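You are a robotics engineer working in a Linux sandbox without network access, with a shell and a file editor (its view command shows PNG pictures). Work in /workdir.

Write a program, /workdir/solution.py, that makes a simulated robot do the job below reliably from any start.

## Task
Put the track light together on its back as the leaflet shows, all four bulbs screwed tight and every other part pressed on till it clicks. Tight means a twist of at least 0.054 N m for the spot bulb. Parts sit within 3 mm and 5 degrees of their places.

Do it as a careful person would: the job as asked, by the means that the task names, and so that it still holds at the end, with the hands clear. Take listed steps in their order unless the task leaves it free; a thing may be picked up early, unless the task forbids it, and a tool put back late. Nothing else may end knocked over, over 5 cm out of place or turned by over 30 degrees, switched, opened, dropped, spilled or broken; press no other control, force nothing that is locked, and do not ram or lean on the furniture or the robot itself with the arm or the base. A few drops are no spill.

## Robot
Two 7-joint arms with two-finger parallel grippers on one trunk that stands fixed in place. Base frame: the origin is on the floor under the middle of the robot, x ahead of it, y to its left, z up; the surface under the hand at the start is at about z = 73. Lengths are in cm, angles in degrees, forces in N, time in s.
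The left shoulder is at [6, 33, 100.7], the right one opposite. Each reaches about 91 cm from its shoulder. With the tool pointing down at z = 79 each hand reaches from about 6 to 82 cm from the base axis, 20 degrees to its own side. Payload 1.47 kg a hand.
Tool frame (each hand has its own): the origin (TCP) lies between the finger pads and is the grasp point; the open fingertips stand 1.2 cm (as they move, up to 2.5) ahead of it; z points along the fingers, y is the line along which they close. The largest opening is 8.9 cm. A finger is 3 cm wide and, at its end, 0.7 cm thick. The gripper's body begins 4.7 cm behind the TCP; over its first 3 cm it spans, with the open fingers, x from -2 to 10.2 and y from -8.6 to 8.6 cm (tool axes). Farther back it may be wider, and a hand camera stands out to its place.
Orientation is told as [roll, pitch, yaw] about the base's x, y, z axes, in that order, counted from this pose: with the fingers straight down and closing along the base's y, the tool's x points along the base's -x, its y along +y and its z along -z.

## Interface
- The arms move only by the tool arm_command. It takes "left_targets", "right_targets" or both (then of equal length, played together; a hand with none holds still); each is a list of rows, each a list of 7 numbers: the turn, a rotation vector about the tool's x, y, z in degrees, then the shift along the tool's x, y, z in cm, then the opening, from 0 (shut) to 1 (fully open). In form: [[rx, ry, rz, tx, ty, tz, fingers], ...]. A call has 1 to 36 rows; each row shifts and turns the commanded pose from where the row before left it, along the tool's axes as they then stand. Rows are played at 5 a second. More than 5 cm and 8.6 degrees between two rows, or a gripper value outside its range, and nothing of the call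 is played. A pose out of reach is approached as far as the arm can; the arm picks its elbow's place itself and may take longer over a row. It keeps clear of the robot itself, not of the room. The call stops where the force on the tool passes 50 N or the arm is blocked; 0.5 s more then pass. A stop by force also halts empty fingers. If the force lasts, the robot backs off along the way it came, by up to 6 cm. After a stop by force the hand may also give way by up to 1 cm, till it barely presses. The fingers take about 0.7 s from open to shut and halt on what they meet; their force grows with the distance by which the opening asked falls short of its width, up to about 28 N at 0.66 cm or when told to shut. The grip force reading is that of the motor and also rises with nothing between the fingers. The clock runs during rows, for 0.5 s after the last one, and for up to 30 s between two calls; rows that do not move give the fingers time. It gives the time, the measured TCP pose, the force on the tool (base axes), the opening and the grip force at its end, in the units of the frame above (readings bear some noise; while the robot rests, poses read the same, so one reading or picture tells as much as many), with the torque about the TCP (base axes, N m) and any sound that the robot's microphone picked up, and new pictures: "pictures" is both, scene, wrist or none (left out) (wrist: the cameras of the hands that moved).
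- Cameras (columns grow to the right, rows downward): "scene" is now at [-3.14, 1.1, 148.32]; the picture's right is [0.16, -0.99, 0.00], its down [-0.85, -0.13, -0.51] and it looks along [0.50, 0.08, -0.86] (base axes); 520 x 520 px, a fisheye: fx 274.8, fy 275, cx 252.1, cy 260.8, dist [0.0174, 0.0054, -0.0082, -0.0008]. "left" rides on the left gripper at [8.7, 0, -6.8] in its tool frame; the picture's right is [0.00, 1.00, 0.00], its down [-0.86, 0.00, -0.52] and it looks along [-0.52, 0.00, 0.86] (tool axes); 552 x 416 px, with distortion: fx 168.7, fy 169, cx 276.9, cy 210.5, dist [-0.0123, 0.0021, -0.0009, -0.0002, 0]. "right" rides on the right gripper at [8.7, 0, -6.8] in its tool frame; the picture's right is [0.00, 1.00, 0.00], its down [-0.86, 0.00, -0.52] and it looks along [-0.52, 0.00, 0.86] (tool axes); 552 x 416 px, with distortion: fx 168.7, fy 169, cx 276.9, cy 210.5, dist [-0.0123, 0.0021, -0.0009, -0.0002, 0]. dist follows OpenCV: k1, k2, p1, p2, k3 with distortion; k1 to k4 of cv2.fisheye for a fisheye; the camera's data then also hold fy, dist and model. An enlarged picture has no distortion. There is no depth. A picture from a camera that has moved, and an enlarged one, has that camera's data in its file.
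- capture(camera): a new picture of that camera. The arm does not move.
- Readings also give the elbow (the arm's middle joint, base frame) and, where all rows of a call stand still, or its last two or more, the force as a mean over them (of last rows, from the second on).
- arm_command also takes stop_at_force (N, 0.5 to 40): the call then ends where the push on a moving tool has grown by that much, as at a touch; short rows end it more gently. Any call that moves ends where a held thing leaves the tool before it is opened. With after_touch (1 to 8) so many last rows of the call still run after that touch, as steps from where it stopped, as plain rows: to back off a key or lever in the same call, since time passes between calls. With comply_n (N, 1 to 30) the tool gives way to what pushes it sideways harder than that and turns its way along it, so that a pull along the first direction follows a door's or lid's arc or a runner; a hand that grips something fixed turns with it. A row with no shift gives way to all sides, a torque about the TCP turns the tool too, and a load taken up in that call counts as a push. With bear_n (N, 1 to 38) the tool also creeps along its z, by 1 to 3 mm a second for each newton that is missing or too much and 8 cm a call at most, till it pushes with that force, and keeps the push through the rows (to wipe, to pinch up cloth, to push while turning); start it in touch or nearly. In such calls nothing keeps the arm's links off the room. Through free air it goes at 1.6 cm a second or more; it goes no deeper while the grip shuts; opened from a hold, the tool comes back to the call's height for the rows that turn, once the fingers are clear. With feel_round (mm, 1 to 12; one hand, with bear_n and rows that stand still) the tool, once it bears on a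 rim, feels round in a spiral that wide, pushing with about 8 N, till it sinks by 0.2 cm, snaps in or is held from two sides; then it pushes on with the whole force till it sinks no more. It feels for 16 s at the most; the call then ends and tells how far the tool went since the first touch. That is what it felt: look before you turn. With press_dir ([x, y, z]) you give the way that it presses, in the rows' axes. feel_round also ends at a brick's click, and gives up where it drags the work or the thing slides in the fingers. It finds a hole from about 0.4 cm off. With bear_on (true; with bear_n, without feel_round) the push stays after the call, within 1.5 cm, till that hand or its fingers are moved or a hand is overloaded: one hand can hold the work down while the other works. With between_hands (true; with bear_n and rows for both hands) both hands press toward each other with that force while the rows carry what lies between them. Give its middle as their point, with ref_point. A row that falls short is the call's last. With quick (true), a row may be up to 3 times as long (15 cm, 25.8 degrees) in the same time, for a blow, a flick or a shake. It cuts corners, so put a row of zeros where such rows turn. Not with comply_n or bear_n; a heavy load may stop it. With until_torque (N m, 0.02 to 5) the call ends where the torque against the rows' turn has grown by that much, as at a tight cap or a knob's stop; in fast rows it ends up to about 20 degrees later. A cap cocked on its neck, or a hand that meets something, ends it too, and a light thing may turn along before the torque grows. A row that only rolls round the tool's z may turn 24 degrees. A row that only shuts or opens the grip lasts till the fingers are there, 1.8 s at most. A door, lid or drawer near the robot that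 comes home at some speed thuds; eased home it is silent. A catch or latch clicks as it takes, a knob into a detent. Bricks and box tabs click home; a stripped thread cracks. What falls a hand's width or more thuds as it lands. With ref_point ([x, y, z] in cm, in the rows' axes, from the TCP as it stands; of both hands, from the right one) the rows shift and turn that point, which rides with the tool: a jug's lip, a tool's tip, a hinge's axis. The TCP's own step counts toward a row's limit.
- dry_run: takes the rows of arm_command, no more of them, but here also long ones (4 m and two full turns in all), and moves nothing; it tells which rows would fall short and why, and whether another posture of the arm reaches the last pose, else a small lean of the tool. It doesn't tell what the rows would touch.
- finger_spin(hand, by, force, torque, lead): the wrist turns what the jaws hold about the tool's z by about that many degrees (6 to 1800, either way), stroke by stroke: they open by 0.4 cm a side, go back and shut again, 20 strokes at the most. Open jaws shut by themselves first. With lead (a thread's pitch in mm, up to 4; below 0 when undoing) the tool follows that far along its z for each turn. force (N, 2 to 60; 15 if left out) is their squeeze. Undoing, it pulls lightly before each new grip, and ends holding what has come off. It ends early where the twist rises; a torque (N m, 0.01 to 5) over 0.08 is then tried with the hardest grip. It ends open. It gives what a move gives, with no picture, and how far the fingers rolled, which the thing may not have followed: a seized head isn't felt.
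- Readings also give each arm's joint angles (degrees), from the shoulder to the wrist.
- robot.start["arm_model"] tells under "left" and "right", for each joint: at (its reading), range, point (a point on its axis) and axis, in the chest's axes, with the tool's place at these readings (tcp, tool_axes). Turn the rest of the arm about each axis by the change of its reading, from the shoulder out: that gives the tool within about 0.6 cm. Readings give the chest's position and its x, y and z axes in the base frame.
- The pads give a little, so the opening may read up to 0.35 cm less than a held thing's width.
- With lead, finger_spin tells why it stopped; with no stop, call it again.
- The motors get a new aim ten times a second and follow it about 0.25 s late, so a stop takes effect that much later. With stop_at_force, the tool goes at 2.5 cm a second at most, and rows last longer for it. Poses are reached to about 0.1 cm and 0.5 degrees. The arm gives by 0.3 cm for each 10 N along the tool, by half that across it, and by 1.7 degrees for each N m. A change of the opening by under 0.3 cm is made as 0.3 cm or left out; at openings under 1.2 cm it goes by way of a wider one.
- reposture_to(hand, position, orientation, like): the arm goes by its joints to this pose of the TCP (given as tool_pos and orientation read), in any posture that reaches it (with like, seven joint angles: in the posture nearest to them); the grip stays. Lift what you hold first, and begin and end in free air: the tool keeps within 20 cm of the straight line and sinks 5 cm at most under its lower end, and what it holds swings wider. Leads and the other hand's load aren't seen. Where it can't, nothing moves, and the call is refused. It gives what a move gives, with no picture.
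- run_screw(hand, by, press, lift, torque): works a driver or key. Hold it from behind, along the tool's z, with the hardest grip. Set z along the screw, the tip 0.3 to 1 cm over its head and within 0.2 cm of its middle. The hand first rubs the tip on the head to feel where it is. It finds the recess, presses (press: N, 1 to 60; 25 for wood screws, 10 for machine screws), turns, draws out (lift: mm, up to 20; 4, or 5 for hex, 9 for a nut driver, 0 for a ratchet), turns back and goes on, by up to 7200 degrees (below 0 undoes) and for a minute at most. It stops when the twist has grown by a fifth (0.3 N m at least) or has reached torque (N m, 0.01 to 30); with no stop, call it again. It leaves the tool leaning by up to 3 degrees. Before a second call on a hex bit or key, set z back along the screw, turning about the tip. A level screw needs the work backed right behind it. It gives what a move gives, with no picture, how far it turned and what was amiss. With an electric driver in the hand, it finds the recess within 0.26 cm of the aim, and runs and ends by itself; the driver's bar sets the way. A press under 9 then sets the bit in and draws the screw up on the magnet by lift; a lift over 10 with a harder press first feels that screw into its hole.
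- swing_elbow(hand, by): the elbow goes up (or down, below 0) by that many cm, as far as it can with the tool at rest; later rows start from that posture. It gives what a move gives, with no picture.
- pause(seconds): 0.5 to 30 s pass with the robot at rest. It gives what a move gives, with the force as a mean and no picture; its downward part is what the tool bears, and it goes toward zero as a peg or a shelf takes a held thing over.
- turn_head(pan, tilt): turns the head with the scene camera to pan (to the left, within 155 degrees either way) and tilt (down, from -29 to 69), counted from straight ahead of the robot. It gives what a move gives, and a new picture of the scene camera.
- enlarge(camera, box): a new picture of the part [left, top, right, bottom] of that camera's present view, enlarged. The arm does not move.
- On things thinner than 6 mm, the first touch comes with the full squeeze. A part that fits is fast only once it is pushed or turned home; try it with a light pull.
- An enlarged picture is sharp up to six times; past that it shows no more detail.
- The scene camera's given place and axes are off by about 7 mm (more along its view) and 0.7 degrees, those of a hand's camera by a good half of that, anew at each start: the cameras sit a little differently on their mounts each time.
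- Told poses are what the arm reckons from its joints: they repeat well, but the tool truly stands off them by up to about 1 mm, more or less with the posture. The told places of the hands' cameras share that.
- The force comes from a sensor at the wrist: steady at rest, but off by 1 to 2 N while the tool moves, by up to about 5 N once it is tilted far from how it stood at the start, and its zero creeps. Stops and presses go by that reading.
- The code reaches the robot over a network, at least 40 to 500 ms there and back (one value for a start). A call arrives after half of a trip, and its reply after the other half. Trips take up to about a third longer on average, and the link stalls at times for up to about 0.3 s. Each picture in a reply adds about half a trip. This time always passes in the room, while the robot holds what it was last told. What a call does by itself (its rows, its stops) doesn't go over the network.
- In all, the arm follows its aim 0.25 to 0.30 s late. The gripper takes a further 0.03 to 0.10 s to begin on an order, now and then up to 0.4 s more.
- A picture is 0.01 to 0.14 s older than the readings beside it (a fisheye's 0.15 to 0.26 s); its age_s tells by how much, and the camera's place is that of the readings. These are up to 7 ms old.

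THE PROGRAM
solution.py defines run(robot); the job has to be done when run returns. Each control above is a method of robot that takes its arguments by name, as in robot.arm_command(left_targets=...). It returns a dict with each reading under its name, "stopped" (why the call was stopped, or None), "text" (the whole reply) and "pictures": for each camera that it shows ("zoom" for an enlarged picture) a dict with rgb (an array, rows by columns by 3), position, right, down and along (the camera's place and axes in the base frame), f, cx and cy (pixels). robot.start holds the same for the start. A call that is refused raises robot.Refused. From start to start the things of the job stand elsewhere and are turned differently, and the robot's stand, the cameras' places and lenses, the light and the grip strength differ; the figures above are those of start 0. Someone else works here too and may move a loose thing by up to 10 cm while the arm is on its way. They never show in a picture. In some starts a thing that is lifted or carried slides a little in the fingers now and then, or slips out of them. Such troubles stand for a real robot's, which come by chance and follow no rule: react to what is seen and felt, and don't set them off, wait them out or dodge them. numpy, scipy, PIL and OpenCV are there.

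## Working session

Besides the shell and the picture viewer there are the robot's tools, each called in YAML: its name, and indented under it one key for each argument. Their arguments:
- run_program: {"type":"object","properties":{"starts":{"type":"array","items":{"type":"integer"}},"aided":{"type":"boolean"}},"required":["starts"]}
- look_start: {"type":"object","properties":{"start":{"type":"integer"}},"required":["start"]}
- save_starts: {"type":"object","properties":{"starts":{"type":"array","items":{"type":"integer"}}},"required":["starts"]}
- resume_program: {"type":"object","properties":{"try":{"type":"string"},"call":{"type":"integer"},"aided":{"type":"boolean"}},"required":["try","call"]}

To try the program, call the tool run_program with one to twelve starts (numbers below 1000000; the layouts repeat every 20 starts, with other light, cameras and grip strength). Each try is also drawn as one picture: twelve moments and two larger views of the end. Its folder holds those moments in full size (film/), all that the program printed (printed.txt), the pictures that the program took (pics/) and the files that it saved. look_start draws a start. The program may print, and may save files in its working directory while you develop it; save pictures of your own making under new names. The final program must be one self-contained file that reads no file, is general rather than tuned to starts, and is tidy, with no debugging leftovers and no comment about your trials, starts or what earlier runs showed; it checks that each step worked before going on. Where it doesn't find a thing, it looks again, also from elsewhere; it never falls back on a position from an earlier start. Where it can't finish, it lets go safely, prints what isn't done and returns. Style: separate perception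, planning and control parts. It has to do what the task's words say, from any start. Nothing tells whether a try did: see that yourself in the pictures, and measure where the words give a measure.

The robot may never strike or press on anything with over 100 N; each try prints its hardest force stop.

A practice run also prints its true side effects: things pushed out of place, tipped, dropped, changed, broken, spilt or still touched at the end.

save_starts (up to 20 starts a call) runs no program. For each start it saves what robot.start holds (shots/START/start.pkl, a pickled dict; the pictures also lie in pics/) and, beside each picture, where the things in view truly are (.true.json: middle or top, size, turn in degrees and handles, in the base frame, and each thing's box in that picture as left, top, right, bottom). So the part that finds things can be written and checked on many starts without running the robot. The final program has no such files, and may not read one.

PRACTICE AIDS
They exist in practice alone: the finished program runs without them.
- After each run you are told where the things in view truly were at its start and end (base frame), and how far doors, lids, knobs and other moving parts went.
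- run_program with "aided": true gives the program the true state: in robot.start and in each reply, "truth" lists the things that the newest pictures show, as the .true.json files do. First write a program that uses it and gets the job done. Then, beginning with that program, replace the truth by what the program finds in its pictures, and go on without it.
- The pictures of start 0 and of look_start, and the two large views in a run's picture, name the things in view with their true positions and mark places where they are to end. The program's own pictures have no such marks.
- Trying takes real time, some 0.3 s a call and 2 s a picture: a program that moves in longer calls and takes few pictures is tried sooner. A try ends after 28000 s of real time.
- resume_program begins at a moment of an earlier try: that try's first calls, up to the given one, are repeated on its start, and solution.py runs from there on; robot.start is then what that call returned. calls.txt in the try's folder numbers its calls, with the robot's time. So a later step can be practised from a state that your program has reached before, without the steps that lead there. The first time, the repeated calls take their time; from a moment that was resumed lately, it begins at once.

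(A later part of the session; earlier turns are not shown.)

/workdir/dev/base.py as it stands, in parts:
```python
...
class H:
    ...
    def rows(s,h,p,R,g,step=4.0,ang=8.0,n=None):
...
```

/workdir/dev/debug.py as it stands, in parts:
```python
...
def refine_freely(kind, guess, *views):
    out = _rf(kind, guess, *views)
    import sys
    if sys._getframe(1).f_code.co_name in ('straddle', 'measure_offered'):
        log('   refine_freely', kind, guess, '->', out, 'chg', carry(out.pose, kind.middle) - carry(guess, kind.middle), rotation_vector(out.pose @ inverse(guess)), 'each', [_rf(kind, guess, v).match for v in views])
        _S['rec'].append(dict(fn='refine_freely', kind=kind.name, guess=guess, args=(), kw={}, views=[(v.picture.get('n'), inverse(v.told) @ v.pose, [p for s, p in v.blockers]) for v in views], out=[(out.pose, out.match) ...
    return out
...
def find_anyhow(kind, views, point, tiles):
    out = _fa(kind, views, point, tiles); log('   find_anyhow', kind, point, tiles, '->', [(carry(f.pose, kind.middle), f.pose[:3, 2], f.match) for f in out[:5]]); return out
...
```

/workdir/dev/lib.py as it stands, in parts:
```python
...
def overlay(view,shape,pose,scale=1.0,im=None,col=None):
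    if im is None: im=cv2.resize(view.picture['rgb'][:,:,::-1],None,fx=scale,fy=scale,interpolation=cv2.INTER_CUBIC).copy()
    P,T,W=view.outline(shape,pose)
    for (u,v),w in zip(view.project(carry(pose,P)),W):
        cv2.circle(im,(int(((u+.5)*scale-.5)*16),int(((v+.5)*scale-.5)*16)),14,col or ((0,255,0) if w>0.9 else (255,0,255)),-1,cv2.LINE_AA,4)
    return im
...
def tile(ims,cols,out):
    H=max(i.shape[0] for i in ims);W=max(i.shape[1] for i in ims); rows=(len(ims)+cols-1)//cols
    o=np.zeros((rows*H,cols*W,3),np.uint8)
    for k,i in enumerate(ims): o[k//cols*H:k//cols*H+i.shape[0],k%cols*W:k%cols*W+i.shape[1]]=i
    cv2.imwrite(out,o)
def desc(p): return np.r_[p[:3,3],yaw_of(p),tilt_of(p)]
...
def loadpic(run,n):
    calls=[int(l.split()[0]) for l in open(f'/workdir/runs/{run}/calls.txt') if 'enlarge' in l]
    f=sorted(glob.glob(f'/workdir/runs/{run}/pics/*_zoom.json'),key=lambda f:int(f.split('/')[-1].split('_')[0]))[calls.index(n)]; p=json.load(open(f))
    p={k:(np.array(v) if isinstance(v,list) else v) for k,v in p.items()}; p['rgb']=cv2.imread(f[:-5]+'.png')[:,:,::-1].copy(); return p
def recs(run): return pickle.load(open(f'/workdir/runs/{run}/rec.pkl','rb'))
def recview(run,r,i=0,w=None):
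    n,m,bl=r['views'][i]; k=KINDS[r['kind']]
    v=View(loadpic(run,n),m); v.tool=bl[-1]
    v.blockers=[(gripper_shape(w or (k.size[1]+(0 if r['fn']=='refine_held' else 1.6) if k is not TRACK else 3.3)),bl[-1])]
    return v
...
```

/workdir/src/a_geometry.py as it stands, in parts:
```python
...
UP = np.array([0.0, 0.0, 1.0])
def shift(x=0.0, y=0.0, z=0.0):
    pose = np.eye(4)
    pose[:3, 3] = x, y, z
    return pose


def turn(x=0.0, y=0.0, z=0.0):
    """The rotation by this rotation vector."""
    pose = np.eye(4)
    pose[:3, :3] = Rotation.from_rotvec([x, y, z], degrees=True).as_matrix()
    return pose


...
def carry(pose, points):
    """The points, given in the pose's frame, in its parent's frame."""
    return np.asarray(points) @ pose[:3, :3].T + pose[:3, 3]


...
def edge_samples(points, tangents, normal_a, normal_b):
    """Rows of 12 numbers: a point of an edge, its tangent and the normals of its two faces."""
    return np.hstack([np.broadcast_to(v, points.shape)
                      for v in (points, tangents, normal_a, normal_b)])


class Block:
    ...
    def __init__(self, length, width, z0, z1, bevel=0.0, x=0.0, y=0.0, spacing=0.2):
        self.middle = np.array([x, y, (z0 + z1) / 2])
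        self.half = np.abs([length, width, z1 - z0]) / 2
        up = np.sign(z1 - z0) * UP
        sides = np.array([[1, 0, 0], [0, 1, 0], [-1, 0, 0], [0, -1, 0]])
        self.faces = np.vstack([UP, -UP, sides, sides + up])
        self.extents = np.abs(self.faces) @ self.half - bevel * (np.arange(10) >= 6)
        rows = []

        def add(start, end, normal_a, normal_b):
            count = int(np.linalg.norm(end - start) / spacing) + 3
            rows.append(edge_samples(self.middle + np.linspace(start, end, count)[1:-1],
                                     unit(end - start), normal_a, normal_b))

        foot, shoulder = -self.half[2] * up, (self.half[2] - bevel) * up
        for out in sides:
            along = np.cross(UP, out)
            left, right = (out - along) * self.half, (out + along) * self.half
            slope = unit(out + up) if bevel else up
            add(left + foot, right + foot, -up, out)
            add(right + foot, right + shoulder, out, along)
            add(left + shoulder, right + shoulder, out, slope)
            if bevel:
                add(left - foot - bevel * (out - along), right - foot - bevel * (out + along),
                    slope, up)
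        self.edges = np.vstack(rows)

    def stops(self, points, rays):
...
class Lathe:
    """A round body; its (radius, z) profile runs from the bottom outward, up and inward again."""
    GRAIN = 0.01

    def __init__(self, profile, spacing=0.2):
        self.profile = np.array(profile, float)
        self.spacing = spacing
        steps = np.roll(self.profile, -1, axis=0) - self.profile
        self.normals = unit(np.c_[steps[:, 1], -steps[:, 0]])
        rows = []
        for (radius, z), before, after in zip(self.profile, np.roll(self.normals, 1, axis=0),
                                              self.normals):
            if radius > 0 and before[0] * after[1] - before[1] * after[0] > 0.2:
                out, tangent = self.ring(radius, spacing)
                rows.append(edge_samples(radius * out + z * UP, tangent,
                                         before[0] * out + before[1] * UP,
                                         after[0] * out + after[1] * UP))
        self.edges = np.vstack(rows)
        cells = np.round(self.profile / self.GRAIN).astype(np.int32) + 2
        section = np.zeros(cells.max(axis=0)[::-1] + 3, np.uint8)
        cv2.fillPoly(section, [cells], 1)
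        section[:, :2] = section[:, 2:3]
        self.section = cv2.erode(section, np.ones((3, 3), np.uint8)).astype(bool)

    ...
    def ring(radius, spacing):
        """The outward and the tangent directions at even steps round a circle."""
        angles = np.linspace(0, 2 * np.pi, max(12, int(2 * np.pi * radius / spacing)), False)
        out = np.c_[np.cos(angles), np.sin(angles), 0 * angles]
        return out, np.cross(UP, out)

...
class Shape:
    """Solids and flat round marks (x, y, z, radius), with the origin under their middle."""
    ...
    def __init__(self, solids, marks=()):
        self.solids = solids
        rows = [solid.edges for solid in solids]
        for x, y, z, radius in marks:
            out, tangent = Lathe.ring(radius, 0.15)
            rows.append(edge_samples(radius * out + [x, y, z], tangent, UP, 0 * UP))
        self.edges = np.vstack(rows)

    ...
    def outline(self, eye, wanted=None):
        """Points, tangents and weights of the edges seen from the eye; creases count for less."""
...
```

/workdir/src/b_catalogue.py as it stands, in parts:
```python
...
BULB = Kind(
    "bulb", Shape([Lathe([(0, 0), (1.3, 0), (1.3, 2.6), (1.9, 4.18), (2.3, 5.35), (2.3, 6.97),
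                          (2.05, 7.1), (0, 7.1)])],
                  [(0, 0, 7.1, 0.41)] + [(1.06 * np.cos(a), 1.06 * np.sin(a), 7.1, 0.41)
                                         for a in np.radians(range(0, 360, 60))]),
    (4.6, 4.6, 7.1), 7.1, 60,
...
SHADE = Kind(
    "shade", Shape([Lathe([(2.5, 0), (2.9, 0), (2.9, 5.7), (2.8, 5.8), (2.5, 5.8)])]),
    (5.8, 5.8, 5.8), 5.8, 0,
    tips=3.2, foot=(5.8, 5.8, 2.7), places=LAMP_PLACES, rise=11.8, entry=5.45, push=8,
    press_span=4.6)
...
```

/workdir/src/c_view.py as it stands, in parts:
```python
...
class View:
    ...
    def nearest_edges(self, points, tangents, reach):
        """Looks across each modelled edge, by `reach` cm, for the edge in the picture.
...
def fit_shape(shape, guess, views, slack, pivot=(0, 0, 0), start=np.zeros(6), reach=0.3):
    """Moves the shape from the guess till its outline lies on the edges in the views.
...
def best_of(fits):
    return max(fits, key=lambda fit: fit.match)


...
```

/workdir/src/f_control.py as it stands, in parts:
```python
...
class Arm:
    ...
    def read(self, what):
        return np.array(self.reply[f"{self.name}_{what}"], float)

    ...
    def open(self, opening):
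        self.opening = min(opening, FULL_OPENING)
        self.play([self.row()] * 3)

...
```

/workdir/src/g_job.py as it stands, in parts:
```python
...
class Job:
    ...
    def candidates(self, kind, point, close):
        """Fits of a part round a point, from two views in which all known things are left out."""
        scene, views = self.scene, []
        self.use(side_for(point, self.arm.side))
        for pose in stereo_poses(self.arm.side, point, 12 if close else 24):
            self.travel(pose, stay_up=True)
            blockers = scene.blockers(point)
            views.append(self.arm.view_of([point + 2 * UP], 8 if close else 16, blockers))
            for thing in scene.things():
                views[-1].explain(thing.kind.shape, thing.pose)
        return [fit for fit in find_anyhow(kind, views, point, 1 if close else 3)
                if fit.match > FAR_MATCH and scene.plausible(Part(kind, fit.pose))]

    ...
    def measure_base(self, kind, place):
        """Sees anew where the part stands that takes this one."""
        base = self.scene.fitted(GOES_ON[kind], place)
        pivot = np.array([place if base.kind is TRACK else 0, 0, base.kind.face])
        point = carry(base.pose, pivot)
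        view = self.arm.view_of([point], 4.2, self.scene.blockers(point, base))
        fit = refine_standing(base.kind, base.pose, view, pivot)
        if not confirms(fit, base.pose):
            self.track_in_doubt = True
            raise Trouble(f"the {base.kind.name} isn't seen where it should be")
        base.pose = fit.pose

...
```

View /tmp/m.png

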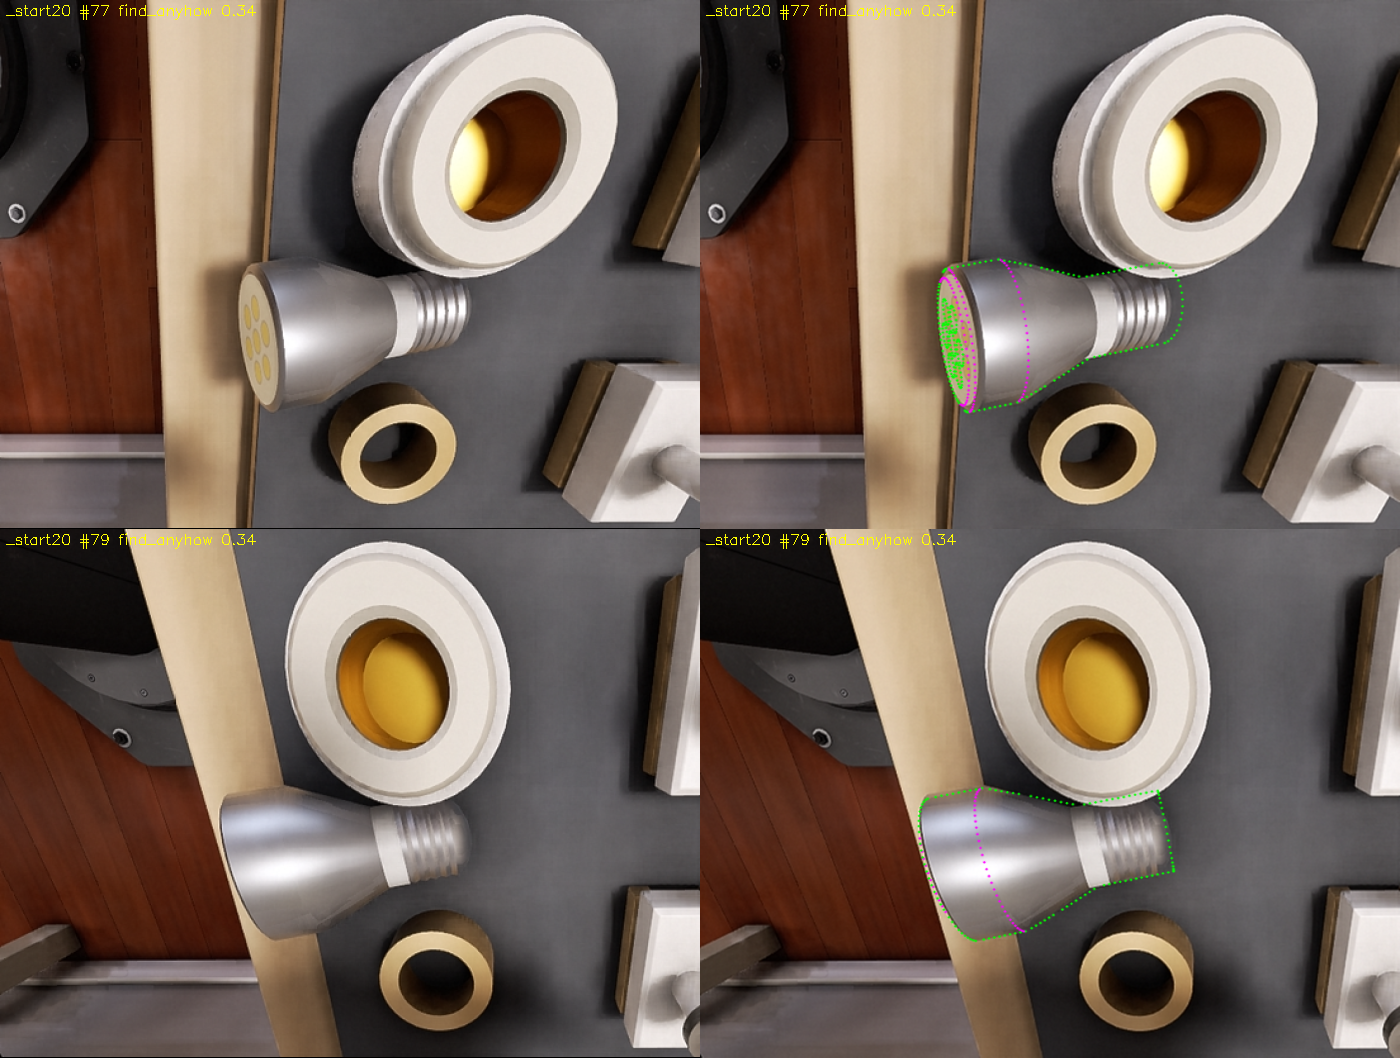

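```bash
cd /workdir && for s in 0 3 30 31 9; do echo == $s; sed -n '/put_right/,$p' runs/024_start$s/log.txt | grep -E "refine_freely|find_again|stopped|heard|put_down|w 0.00|fell|short|reach" | sed -E 's/<[^>]*> -> <[^>]*>//' | cut -c1-190; done; python3 -c "import scipy;print(scipy.__version__)"
```

```text
== 0
 677.3 #257    find_again end stop -> <68.10 43.37 77.53 y87.2 t-0.2,-0.2> m=0.83
 680.1 #260    refine_freely end stop  m=0.89 chg [-0.02 0.03 -0.01] [-1.59 0.23 0.10] each (0.89)
 698.5 #268    refine_freely end stop  m=0.63 chg [0.09 0.10 -0.11] [-1.92 1.15 2.05] each (0.83 0.78)
 700.7 #271    refine_freely end stop  m=0.64 chg [-0.00 0.01 -0.01] [-0.12 -0.17 -0.24] each (0.83 0.84)
 719.2 #278 >>> put_down
 730.1 #281    . r arm_ 12 {'stop_at_force': 4} (60.50 -10.60 78.85) (0.00 -0.30 179.90) F (-0.30 -0.80 0.90) T (0.11 -0.09 0.02) w 3.53 q (17 35 5 98 -4 46 25) stopped in row 11 (right hand
 734.5 #285    find_again end stop -> <60.36 -10.46 74.79 y-0.0 t-0.0,0.0> m=0.86
 740.6 #289 >>> put_down
 749.9 #292    . r arm_ 12 {'stop_at_force': 4} (60.41 -10.33 78.76) (0.40 0.20 179.90) F (-0.40 -0.10 0.90) T (0.03 -0.08 0.01) w 3.49 q (18 35 4 98 -4 46 25) stopped in row 11 (right hand)
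== 3
 920.7 #271    find_again power connector -> <65.63 39.33 76.24 y-91.7 t89.0,-0.5> m=0.70
 925.1 #274    refine_freely power connector  m=0.77 chg [-0.01 -0.01 -0.01] [-0.15 -1.32 0.07] each (0.77)
 946.3 #282    refine_freely power connector  m=0.72 chg [-0.05 0.16 0.12] [-1.93 0.22 -0.32] each (0.80 0.83)
 949.7 #285    refine_freely power connector  m=0.69 chg [0.02 0.01 0.01] [-0.22 -0.10 -0.09] each (0.75 0.82)
 984.1 #298    refine_freely power connector  m=0.73 chg [-0.07 -0.16 -0.07] [3.36 -0.07 0.27] each (0.71 0.89)
 987.5 #301    refine_freely power connector  m=0.75 chg [-0.01 -0.01 -0.01] [-0.71 0.05 -0.10] each (0.71 0.89)
1007.9 #308 >>> put_down
1020.3 #311    . l arm_ 12 {'stop_at_force': 4} (60.36 -8.61 78.72) (0.00 -0.10 180.00) F (0.50 -0.30 0.20) T (0.04 0.09 -0.01) w 3.20 q (32 55 8 63 -7 61 41) stopped in row 12 (left hand): 
1036.1 #317    find_again power connector -> <60.37 -8.65 74.76 y0.1 t-0.0,0.0> m=0.79
1044.3 #321 >>> put_down
1054.2 #324    . r arm_ 11 {'stop_at_force': 4} (60.42 -8.69 78.69) (-0.10 -0.10 180.00) F (0.20 0.20 -0.20) T (-0.02 -0.01 0.01) w 3.20 q (19 36 5 96 -4 47 26) stopped in row 9 (right hand)
== 30
1276.4 #221    find_again adapter -> <57.34 -19.90 77.60 y-108.7 t40.0,-45.0> m=0.81
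1279.6 #224    refine_freely adapter  m=0.73 chg [0.04 -0.03 -0.03] [0.28 -0.34 0.45] each (0.73)
1296.0 #232    refine_freely adapter  m=0.68 chg [-0.08 -0.17 -0.04] [0.19 -8.45 -0.23] each (0.76 0.84)
1298.0 #235    refine_freely adapter  m=0.70 chg [0.01 0.02 -0.01] [-0.08 0.01 0.10] each (0.75 0.85)
1315.0 #242 >>> put_down
1326.2 #245    . l arm_ 12 {'stop_at_force': 4} (60.38 -8.64 79.13) (0.30 -0.40 179.80) F (0.40 -0.40 0.60) T (0.02 0.02 0.01) w 3.20 q (32 55 8 62 -7 62 40) stopped in row 9 (left hand): th
1337.6 #251    find_again adapter -> <60.27 -8.77 74.70 y-0.6 t0.0,0.0> m=0.86
1345.7 #255 >>> put_down
1354.6 #258    . r arm_ 11 {'stop_at_force': 4} (60.37 -8.85 78.91) (0.00 -0.10 179.50) F (-0.50 -0.90 0.50) T (0.13 -0.06 -0.01) w 3.20 q (18 36 6 96 -4 47 27) stopped in row 10 (right hand
== 31
 196.9 #83    find_again holder -> <48.09 14.13 77.52 y88.8 t1.2,88.8> m=0.86
 202.1 #86    refine_freely holder  m=0.82 chg [0.00 0.01 -0.04] [-0.05 0.00 0.05] each (0.82)
 221.2 #94    refine_freely holder  m=0.74 chg [-0.00 0.02 -0.04] [0.33 0.00 0.09] each (0.77 0.86)
 224.6 #97    refine_freely holder  m=0.77 chg [0.02 -0.03 0.08] [-0.04 0.00 -0.14] each (0.78 0.90)
 261.2 #110    refine_freely holder  m=0.72 chg [-0.03 0.02 0.03] [-0.88 0.00 0.09] each (0.66 0.87)
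 264.9 #113    refine_freely holder  m=0.68 chg [0.00 -0.00 -0.00] [-0.12 -0.00 -0.17] each (0.70 0.84)
 288.5 #120 >>> put_down
 302.4 #123    . l arm_ 12 {'stop_at_force': 4} (60.35 -8.68 79.82) (0.10 -0.20 179.80) F (0.10 0.30 0.10) T (-0.06 0.00 0.01) w 5.55 q (33 55 7 62 -6 63 40) stopped in row 11 (left hand): t
 317.6 #129    find_again holder -> <60.23 -8.72 74.67 y-0.0 t0.0,0.0> m=0.86
 326.6 #133 >>> put_down
 336.9 #136    . r arm_ 11 {'stop_at_force': 4} (60.25 -8.68 78.62) (0.30 -0.20 -179.80) F (-0.50 0.00 0.20) T (-0.01 -0.08 0.01) w 5.55 q (19 36 5 96 -4 47 27) stopped in row 10 (right hand
== 9
 169.3 #83    find_again shade -> <54.62 4.95 77.59 y88.5 t1.5,88.4> m=0.79
 173.2 #86    refine_freely shade  m=0.82 chg [0.00 -0.02 0.01] [-0.21 0.01 0.08] each (0.82)
 190.0 #94    refine_freely shade  m=0.52 chg [-0.12 -0.05 0.05] [1.34 0.00 -0.03] each (0.75 0.77)
 192.1 #97    refine_freely shade  m=0.51 chg [-0.01 -0.04 -0.00] [-0.04 0.00 -0.07] each (0.78 0.78)
 223.7 #110    refine_freely shade  m=0.58 chg [0.04 -0.05 -0.06] [-0.17 -0.00 0.31] each (0.64 0.79)
 226.2 #113    refine_freely shade  m=0.59 chg [-0.03 -0.01 0.02] [-0.04 -0.00 -0.04] each (0.71 0.82)
 247.1 #120 >>> put_down
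 260.2 #123    . l arm_ 12 {'stop_at_force': 4} (60.42 -9.45 80.04) (-0.10 0.10 180.00) F (0.20 0.00 0.30) T (-0.02 0.01 -0.01) w 5.76 q (33 56 7 59 -6 64 41) stopped in row 11 (left hand): 
 272.7 #129    find_again shade -> <60.26 -9.48 74.69 y-0.0 t-0.0,-0.0> m=0.73
 280.6 #133 >>> put_down
 290.0 #136    . r arm_ 12 {'stop_at_force': 4} (60.21 -9.56 80.06) (0.20 0.30 180.00) F (-0.60 0.20 0.50) T (-0.03 -0.06 -0.01) w 5.76 q (24 34 -1 98 0 47 23) stopped in row 11 (right hand)
1.16.1
```

```bash
cd /workdir && python3 - <<'E'
exec(open('/workdir/dev/lib.py').read())
run='024_start9'
ims=[cv2.resize(loadpic(run,n)['rgb'][:,:,::-1],(480,362),interpolation=cv2.INTER_AREA) for n in (78,80,83,97,113,129)]
tile(ims,3,'/tmp/m.png')
E
```

```text
(no output)
```

View /tmp/m.png

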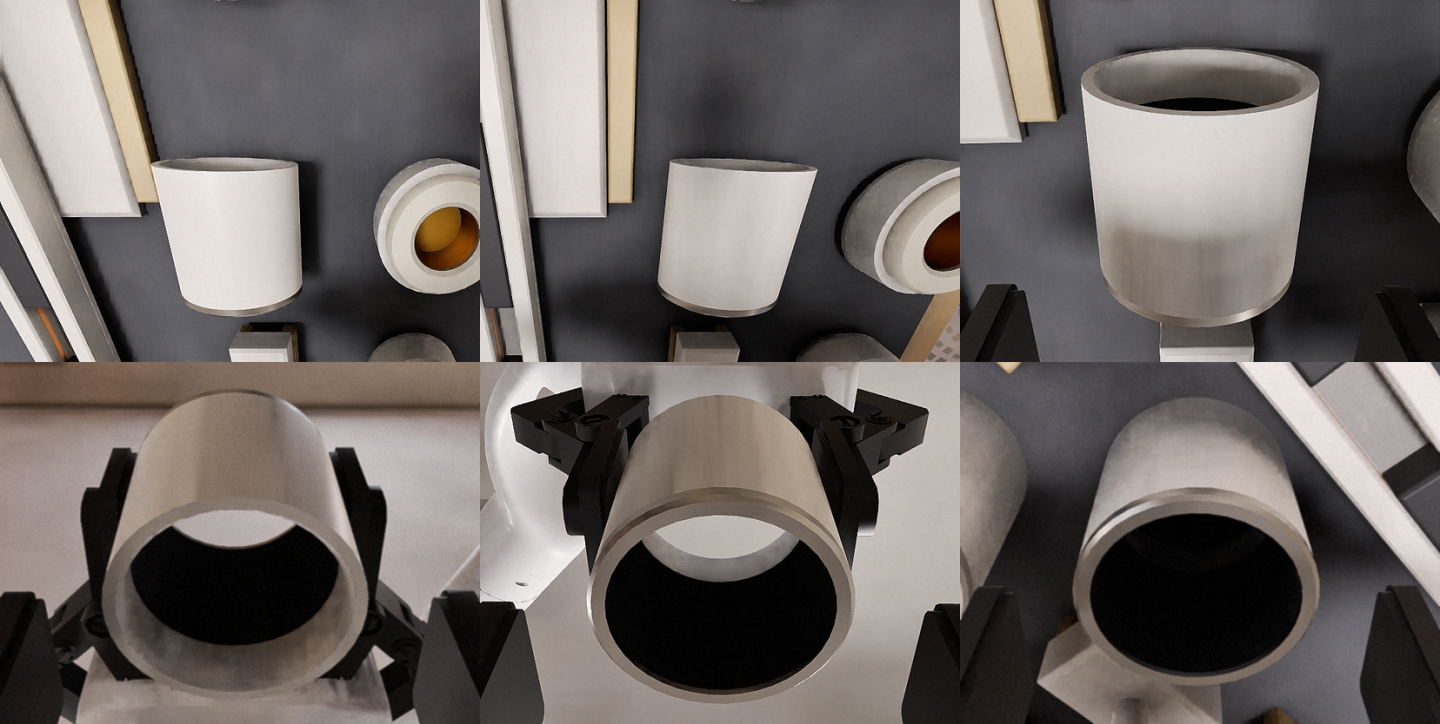

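```bash
cd /workdir && python3 - <<'E'
def sub(f,a,b):
    s=open(f).read(); assert s.count(a)==1,(f,a,s.count(a)); open(f,'w').write(s.replace(a,b))
f='src/a_geometry.py'
sub(f,'''    """A round body; its (radius, z) profile runs from the bottom outward, up and inward again."""
''','''    """A round body; its (radius, z) profile runs from the bottom outward, up and inward again.

    `seams` are the (radius, z) where its colour changes, with the radius below 0 on the inside.
    """
''')
sub(f,'def __init__(self, profile, spacing=0.2):','def __init__(self, profile, seams=(), spacing=0.2):')
sub(f,'''        self.edges = np.vstack(rows)
        cells =''','''        for radius, z in seams:
            out, tangent = self.ring(abs(radius), spacing)
            rows.append(edge_samples(abs(radius) * out + z * UP, tangent, np.sign(radius) * out,
                                     0 * UP))
        self.edges = np.vstack(rows)
        cells =''')
E
cat > /tmp/t7.py <<'E'
exec(open('/workdir/dev/lib.py').read())
run='024_start9'; R=recs(run)
items=[]
for r in R:
    if r['kind']=='shade' and r['fn'] in('find_again','refine_freely','refine_standing') and r['views'][-1][0] in (83,86,97,113,129):
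        items.append((recview(run,r,len(r['views'])-1,7.4),r['out'][0][0],r['views'][-1][0]))
items=list({n:(v,refine_freely(SHADE,p,v).pose,n) for v,p,n in items}.values())
for rad,zs in ((2.9,np.arange(5.2,5.66,0.05)),(-2.5,np.arange(0.8,2.0,0.1))):
  for v,p,n in items:
    out=[]
    for z in zs:
        sh=Shape([Lathe(SHADE.shape.solids[0].profile,[(rad,z)])])
        P,T,W=v.outline(sh,p); k=(abs(P[:,2]-z)<1e-6)&(abs(np.hypot(P[:,0],P[:,1])-abs(rad))<1e-6)
        if k.sum()<5: continue
        o,c,_,_=v.nearest_edges(carry(p,P[k]),T[k]@p[:3,:3].T,0.07)
        out.append('%.2f:%.2f'%(z,np.mean(c*np.exp(-(o/0.025)**2/2))))
    print(rad,n,*out)
# bulb
run='024_start20'; r=[r for r in recs(run) if r['fn']=='find_anyhow'][1]; vs=[recview(run,r,i,6.2) for i in (0,1)]; p=r['out'][0][0]
import dataclasses
marks=[(0, 0, 7.1, 0.41)] + [(1.06 * np.cos(a), 1.06 * np.sin(a), 7.1, 0.41) for a in np.radians(range(0, 360, 60))]
def mk(a):
    r0,z1,rt,z2,rc,z3,r4,z4=a
    return dataclasses.replace(BULB,shape=Shape([Lathe([(0,0),(r0,0),(rt,z1),(rt,z2),(rc,z3),(r4,z4),(2.3,5.35),(2.3,6.97),(2.05,7.1),(0,7.1)],[(rt,z2),(rc,z3)])],marks))
a=np.array([0.5,0.45,1.22,2.0,1.3,2.6,1.9,4.18])
k=mk(a); f=best_of(refine_freely(k,p@turn(z=y),*vs) for y in (0,15,30,45)); print(f.match); p=f.pose; best=f.match
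for it in range(3):
    for i in range(8):
        for d in (-0.12,-0.05,0.05,0.12):
            b=a.copy(); b[i]+=d; f=fit_shape(mk(b).shape,p,vs,[.2,.2,.2,3,3,3],BULB.middle,reach=0.12)
            if f.match>best: best,a,p=f.match,b,f.pose
    print(best,a,desc(p))
tile([overlay(v,mk(a).shape,p,3)[450:1150,400:1300] for v in vs],2,'/tmp/m.png')
E
python3 /tmp/t7.py
```

```text
2.9 83 5.20:0.15 5.25:0.15 5.30:0.28 5.35:0.64 5.40:0.79 5.45:0.39 5.50:0.24 5.55:0.18 5.60:0.22 5.65:0.51
2.9 86 5.20:0.22 5.25:0.29 5.30:0.43 5.35:0.75 5.40:0.86 5.45:0.62 5.50:0.37 5.55:0.27 5.60:0.37 5.65:0.69
2.9 97 5.20:0.29 5.25:0.48 5.30:0.64 5.35:0.80 5.40:0.71 5.45:0.47 5.50:0.26 5.55:0.33 5.60:0.53 5.65:0.70
2.9 113 5.20:0.16 5.25:0.26 5.30:0.46 5.35:0.78 5.40:0.88 5.45:0.63 5.50:0.35 5.55:0.27 5.60:0.43 5.65:0.72
2.9 129 5.20:0.15 5.25:0.26 5.30:0.51 5.35:0.85 5.40:0.89 5.45:0.58 5.50:0.37 5.55:0.37 5.60:0.49 5.65:0.72
-2.5 83 0.80:0.18 0.90:0.12 1.00:0.10 1.10:0.08 1.20:0.12 1.30:0.06 1.40:0.74 1.50:0.04 1.60:0.13 1.70:0.21 1.80:0.47
-2.5 86 0.80:0.21 0.90:0.11 1.00:0.11 1.10:0.10 1.20:0.07 1.30:0.08 1.40:0.91 1.50:0.01 1.60:0.02 1.70:0.01 1.80:0.02 1.90:0.01
-2.5 97 0.80:0.20 0.90:0.19 1.00:0.12 1.10:0.08 1.20:0.08 1.30:0.05 1.40:0.58 1.50:0.48 1.60:0.12 1.70:0.06 1.80:0.03 1.90:0.03
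-2.5 113 0.80:0.10 0.90:0.12 1.00:0.13 1.10:0.15 1.20:0.08 1.30:0.39 1.40:0.72 1.50:0.01 1.60:0.01 1.70:0.02 1.80:0.01 1.90:0.01
-2.5 129 0.80:0.05 0.90:0.03 1.00:0.03 1.10:0.03 1.20:0.05 1.30:0.14 1.40:0.24 1.50:0.03 1.60:0.02 1.70:0.03 1.80:0.03 1.90:0.02
0.33782027758621475
0.3696647664165258 [0.33 0.45 1.17 2.   1.3  2.72 1.95 4.13] [  46.821  -17.651   75.925 -172.607   82.801]
0.3940244646516368 [0.28 0.45 1.17 2.   1.25 2.84 1.9  4.13] [  46.825  -17.651   75.921 -172.718   82.491]
0.39442763823813815 [0.33 0.45 1.17 2.   1.25 2.84 1.9  4.13] [  46.825  -17.652   75.921 -172.714   82.488]
```

View /tmp/m.png

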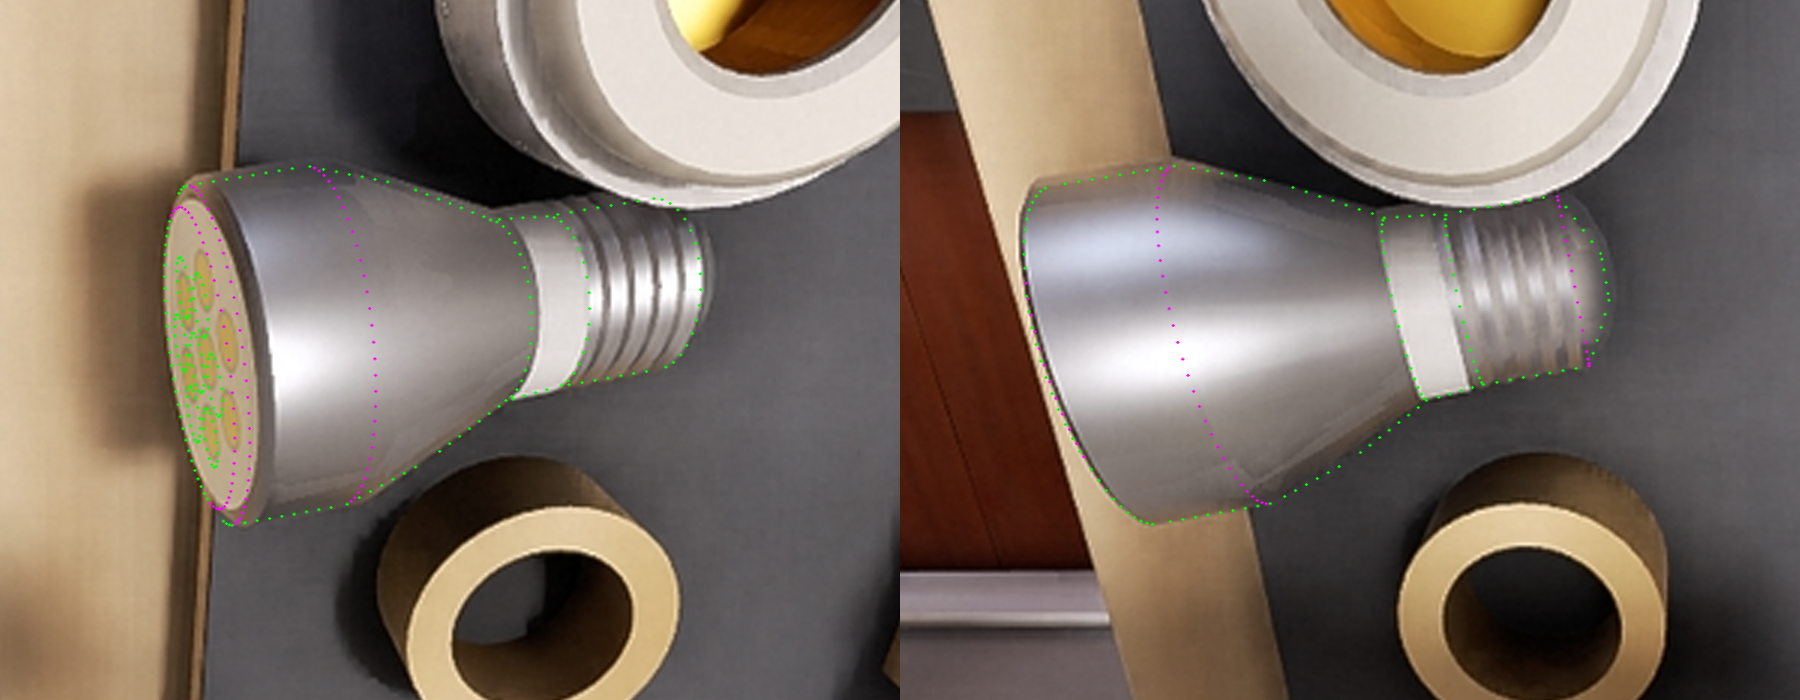

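```bash
cd /workdir && python3 - <<'E'
def sub(f,a,b):
    s=open(f).read(); assert s.count(a)==1,(f,a,s.count(a)); open(f,'w').write(s.replace(a,b))
f='src/a_geometry.py'
sub(f,'''        for x, y, z, radius in marks:
            out, tangent = Lathe.ring(radius, 0.15)
            rows.append(edge_samples(radius * out + [x, y, z], tangent, UP, 0 * UP))
''','''        for x, y, z, radius in marks:   # their short normal leaves them out of glancing views
            out, tangent = Lathe.ring(radius, 0.15)
            rows.append(edge_samples(radius * out + [x, y, z], tangent, UP / 25, 0 * UP))
''')
E
sed -i '/^for rad,zs/,/print(rad,n/d' /tmp/t7.py; sed -i 's/for y in (0,15,30,45))/for y in (0,))/; s/k=mk(a); f=best_of(refine_freely(k,p@turn(z=y),\*vs)/k=mk(a); f=best_of(refine_freely(k,shift(*carry(p,BULB.middle))@turn(z=dz)@shift(*-carry(p,BULB.middle))@p,*vs) for dz in (-10,-5,0,5,10)/' /tmp/t7.py; python3 /tmp/t7.py
```

```text
0.35890537077874013
0.41220819929172886 [0.5  0.45 1.17 2.   1.18 2.48 1.9  4.35] [  46.835  -17.668   75.894 -174.029   81.131]
0.4897025471623379 [0.55 0.62 1.17 1.88 1.18 2.6  1.9  4.4 ] [  46.857  -17.649   75.874 -174.254   78.47 ]
0.5177095605162909 [0.43 0.57 1.22 1.88 1.23 2.65 1.9  4.4 ] [  46.843  -17.611   75.851 -173.758   78.438]
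```

View /tmp/m.png

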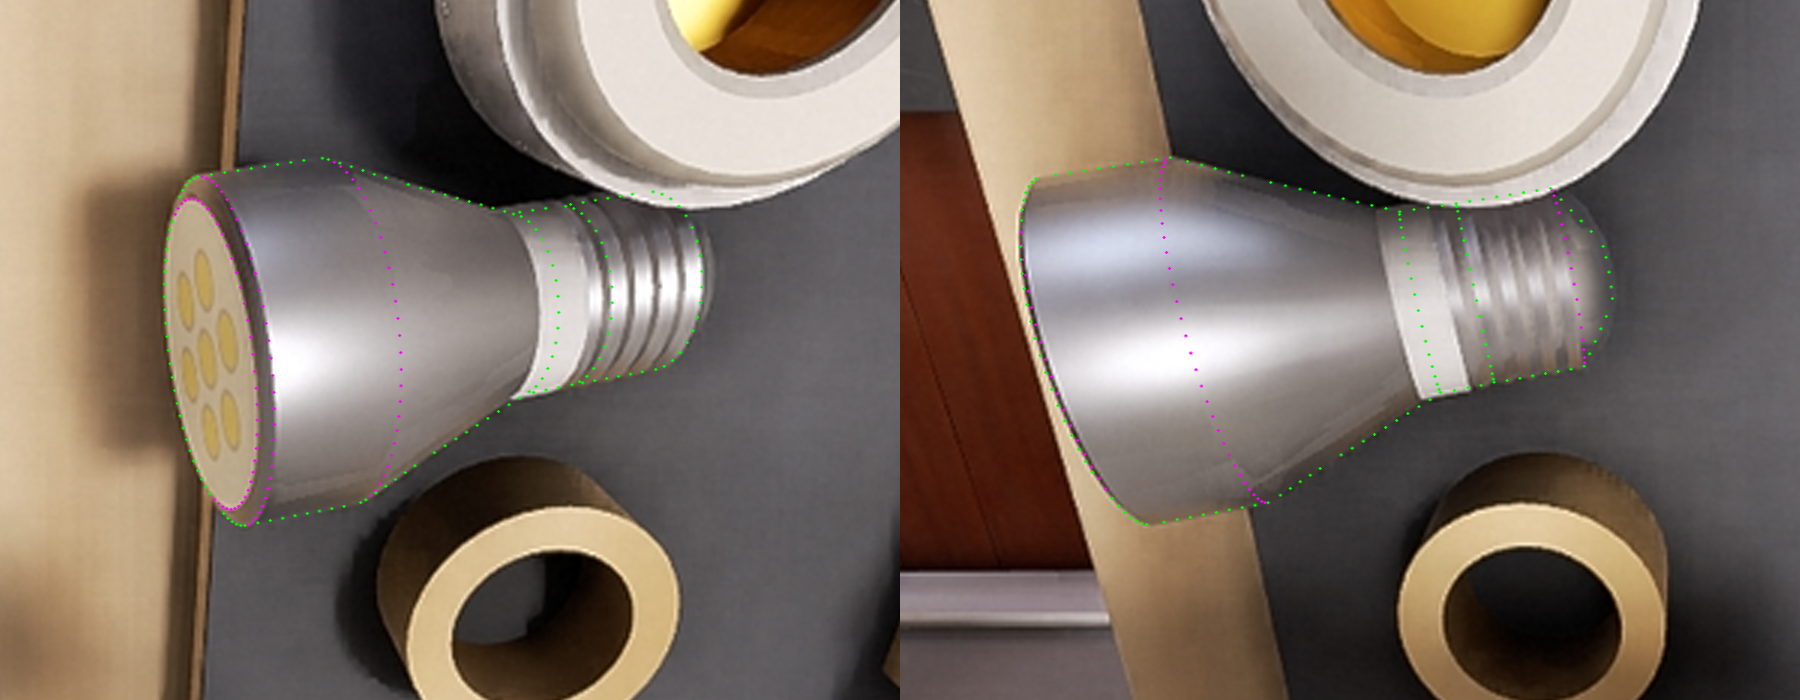

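```bash
cd /workdir && cat > /tmp/t7.py <<'E'
exec(open('/workdir/dev/lib.py').read())
run='024_start20'; r=[r for r in recs(run) if r['fn']=='find_anyhow'][1]; vs=[recview(run,r,i,6.2) for i in (0,1)]; p=r['out'][0][0]
import dataclasses
marks=[(0, 0, 7.1, 0.41)] + [(1.06 * np.cos(a), 1.06 * np.sin(a), 7.1, 0.41) for a in np.radians(range(0, 360, 60))]
def mk(a):
    r0,z1,rt,z2,rc,z3,z4=a
    return dataclasses.replace(BULB,shape=Shape([Lathe([(0,0),(r0,0),(rt,z1),(rc,z3),(2.3,z4),(2.3,6.97),(2.05,7.1),(0,7.1)],[(rc+.01,z2),(rc+.01,z3)])],marks))
a=np.array([0.45,0.57,1.25,2.25,1.25,2.93,5.35])
p=shift(46.843,-17.611,75.851)@turn(z=-173.758)@turn(y=78.44)
k=mk(a); f=refine_freely(k,p,*vs); print(f.match); p=f.pose; best=f.match
for it in range(3):
    for i in range(7):
        for d in (-0.1,-0.04,0.04,0.1):
            b=a.copy(); b[i]+=d; f=fit_shape(mk(b).shape,p,vs,[.2,.2,.2,3,3,3],BULB.middle,reach=0.12)
            if f.match>best: best,a,p=f.match,b,f.pose
    print(best,a,desc(p))
k=mk(a); print([refine_freely(k,p,v).match for v in vs])
for f in find_anyhow(k,vs,r['args'][0],1)[:4]: print(desc(f.pose),f.match)
tile([overlay(v,mk(a).shape,p,2)[300:760,270:870] for v in vs],2,'/tmp/m.png')
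E
python3 /tmp/t7.py
```

```text
0.5739996678365547
0.6485490710388627 [0.49 0.61 1.25 2.25 1.29 2.97 5.29] [  46.84   -17.568   75.84  -173.201   78.286]
0.6485490710388627 [0.49 0.61 1.25 2.25 1.29 2.97 5.29] [  46.84   -17.568   75.84  -173.201   78.286]
0.6485490710388627 [0.49 0.61 1.25 2.25 1.29 2.97 5.29] [  46.84   -17.568   75.84  -173.201   78.286]
[0.7535881353792101, 0.5772544805009096]
[  46.84   -17.568   75.841 -173.105   78.29 ] 0.6489548623971235
[  46.839  -17.568   75.841 -173.393   78.291] 0.6473481442167391
[  46.592  -17.386   76.874 -170.666   94.615] 0.28022407977177166
[ 45.524 -18.829  76.13   86.965  80.282] 0.1801759683168636
```

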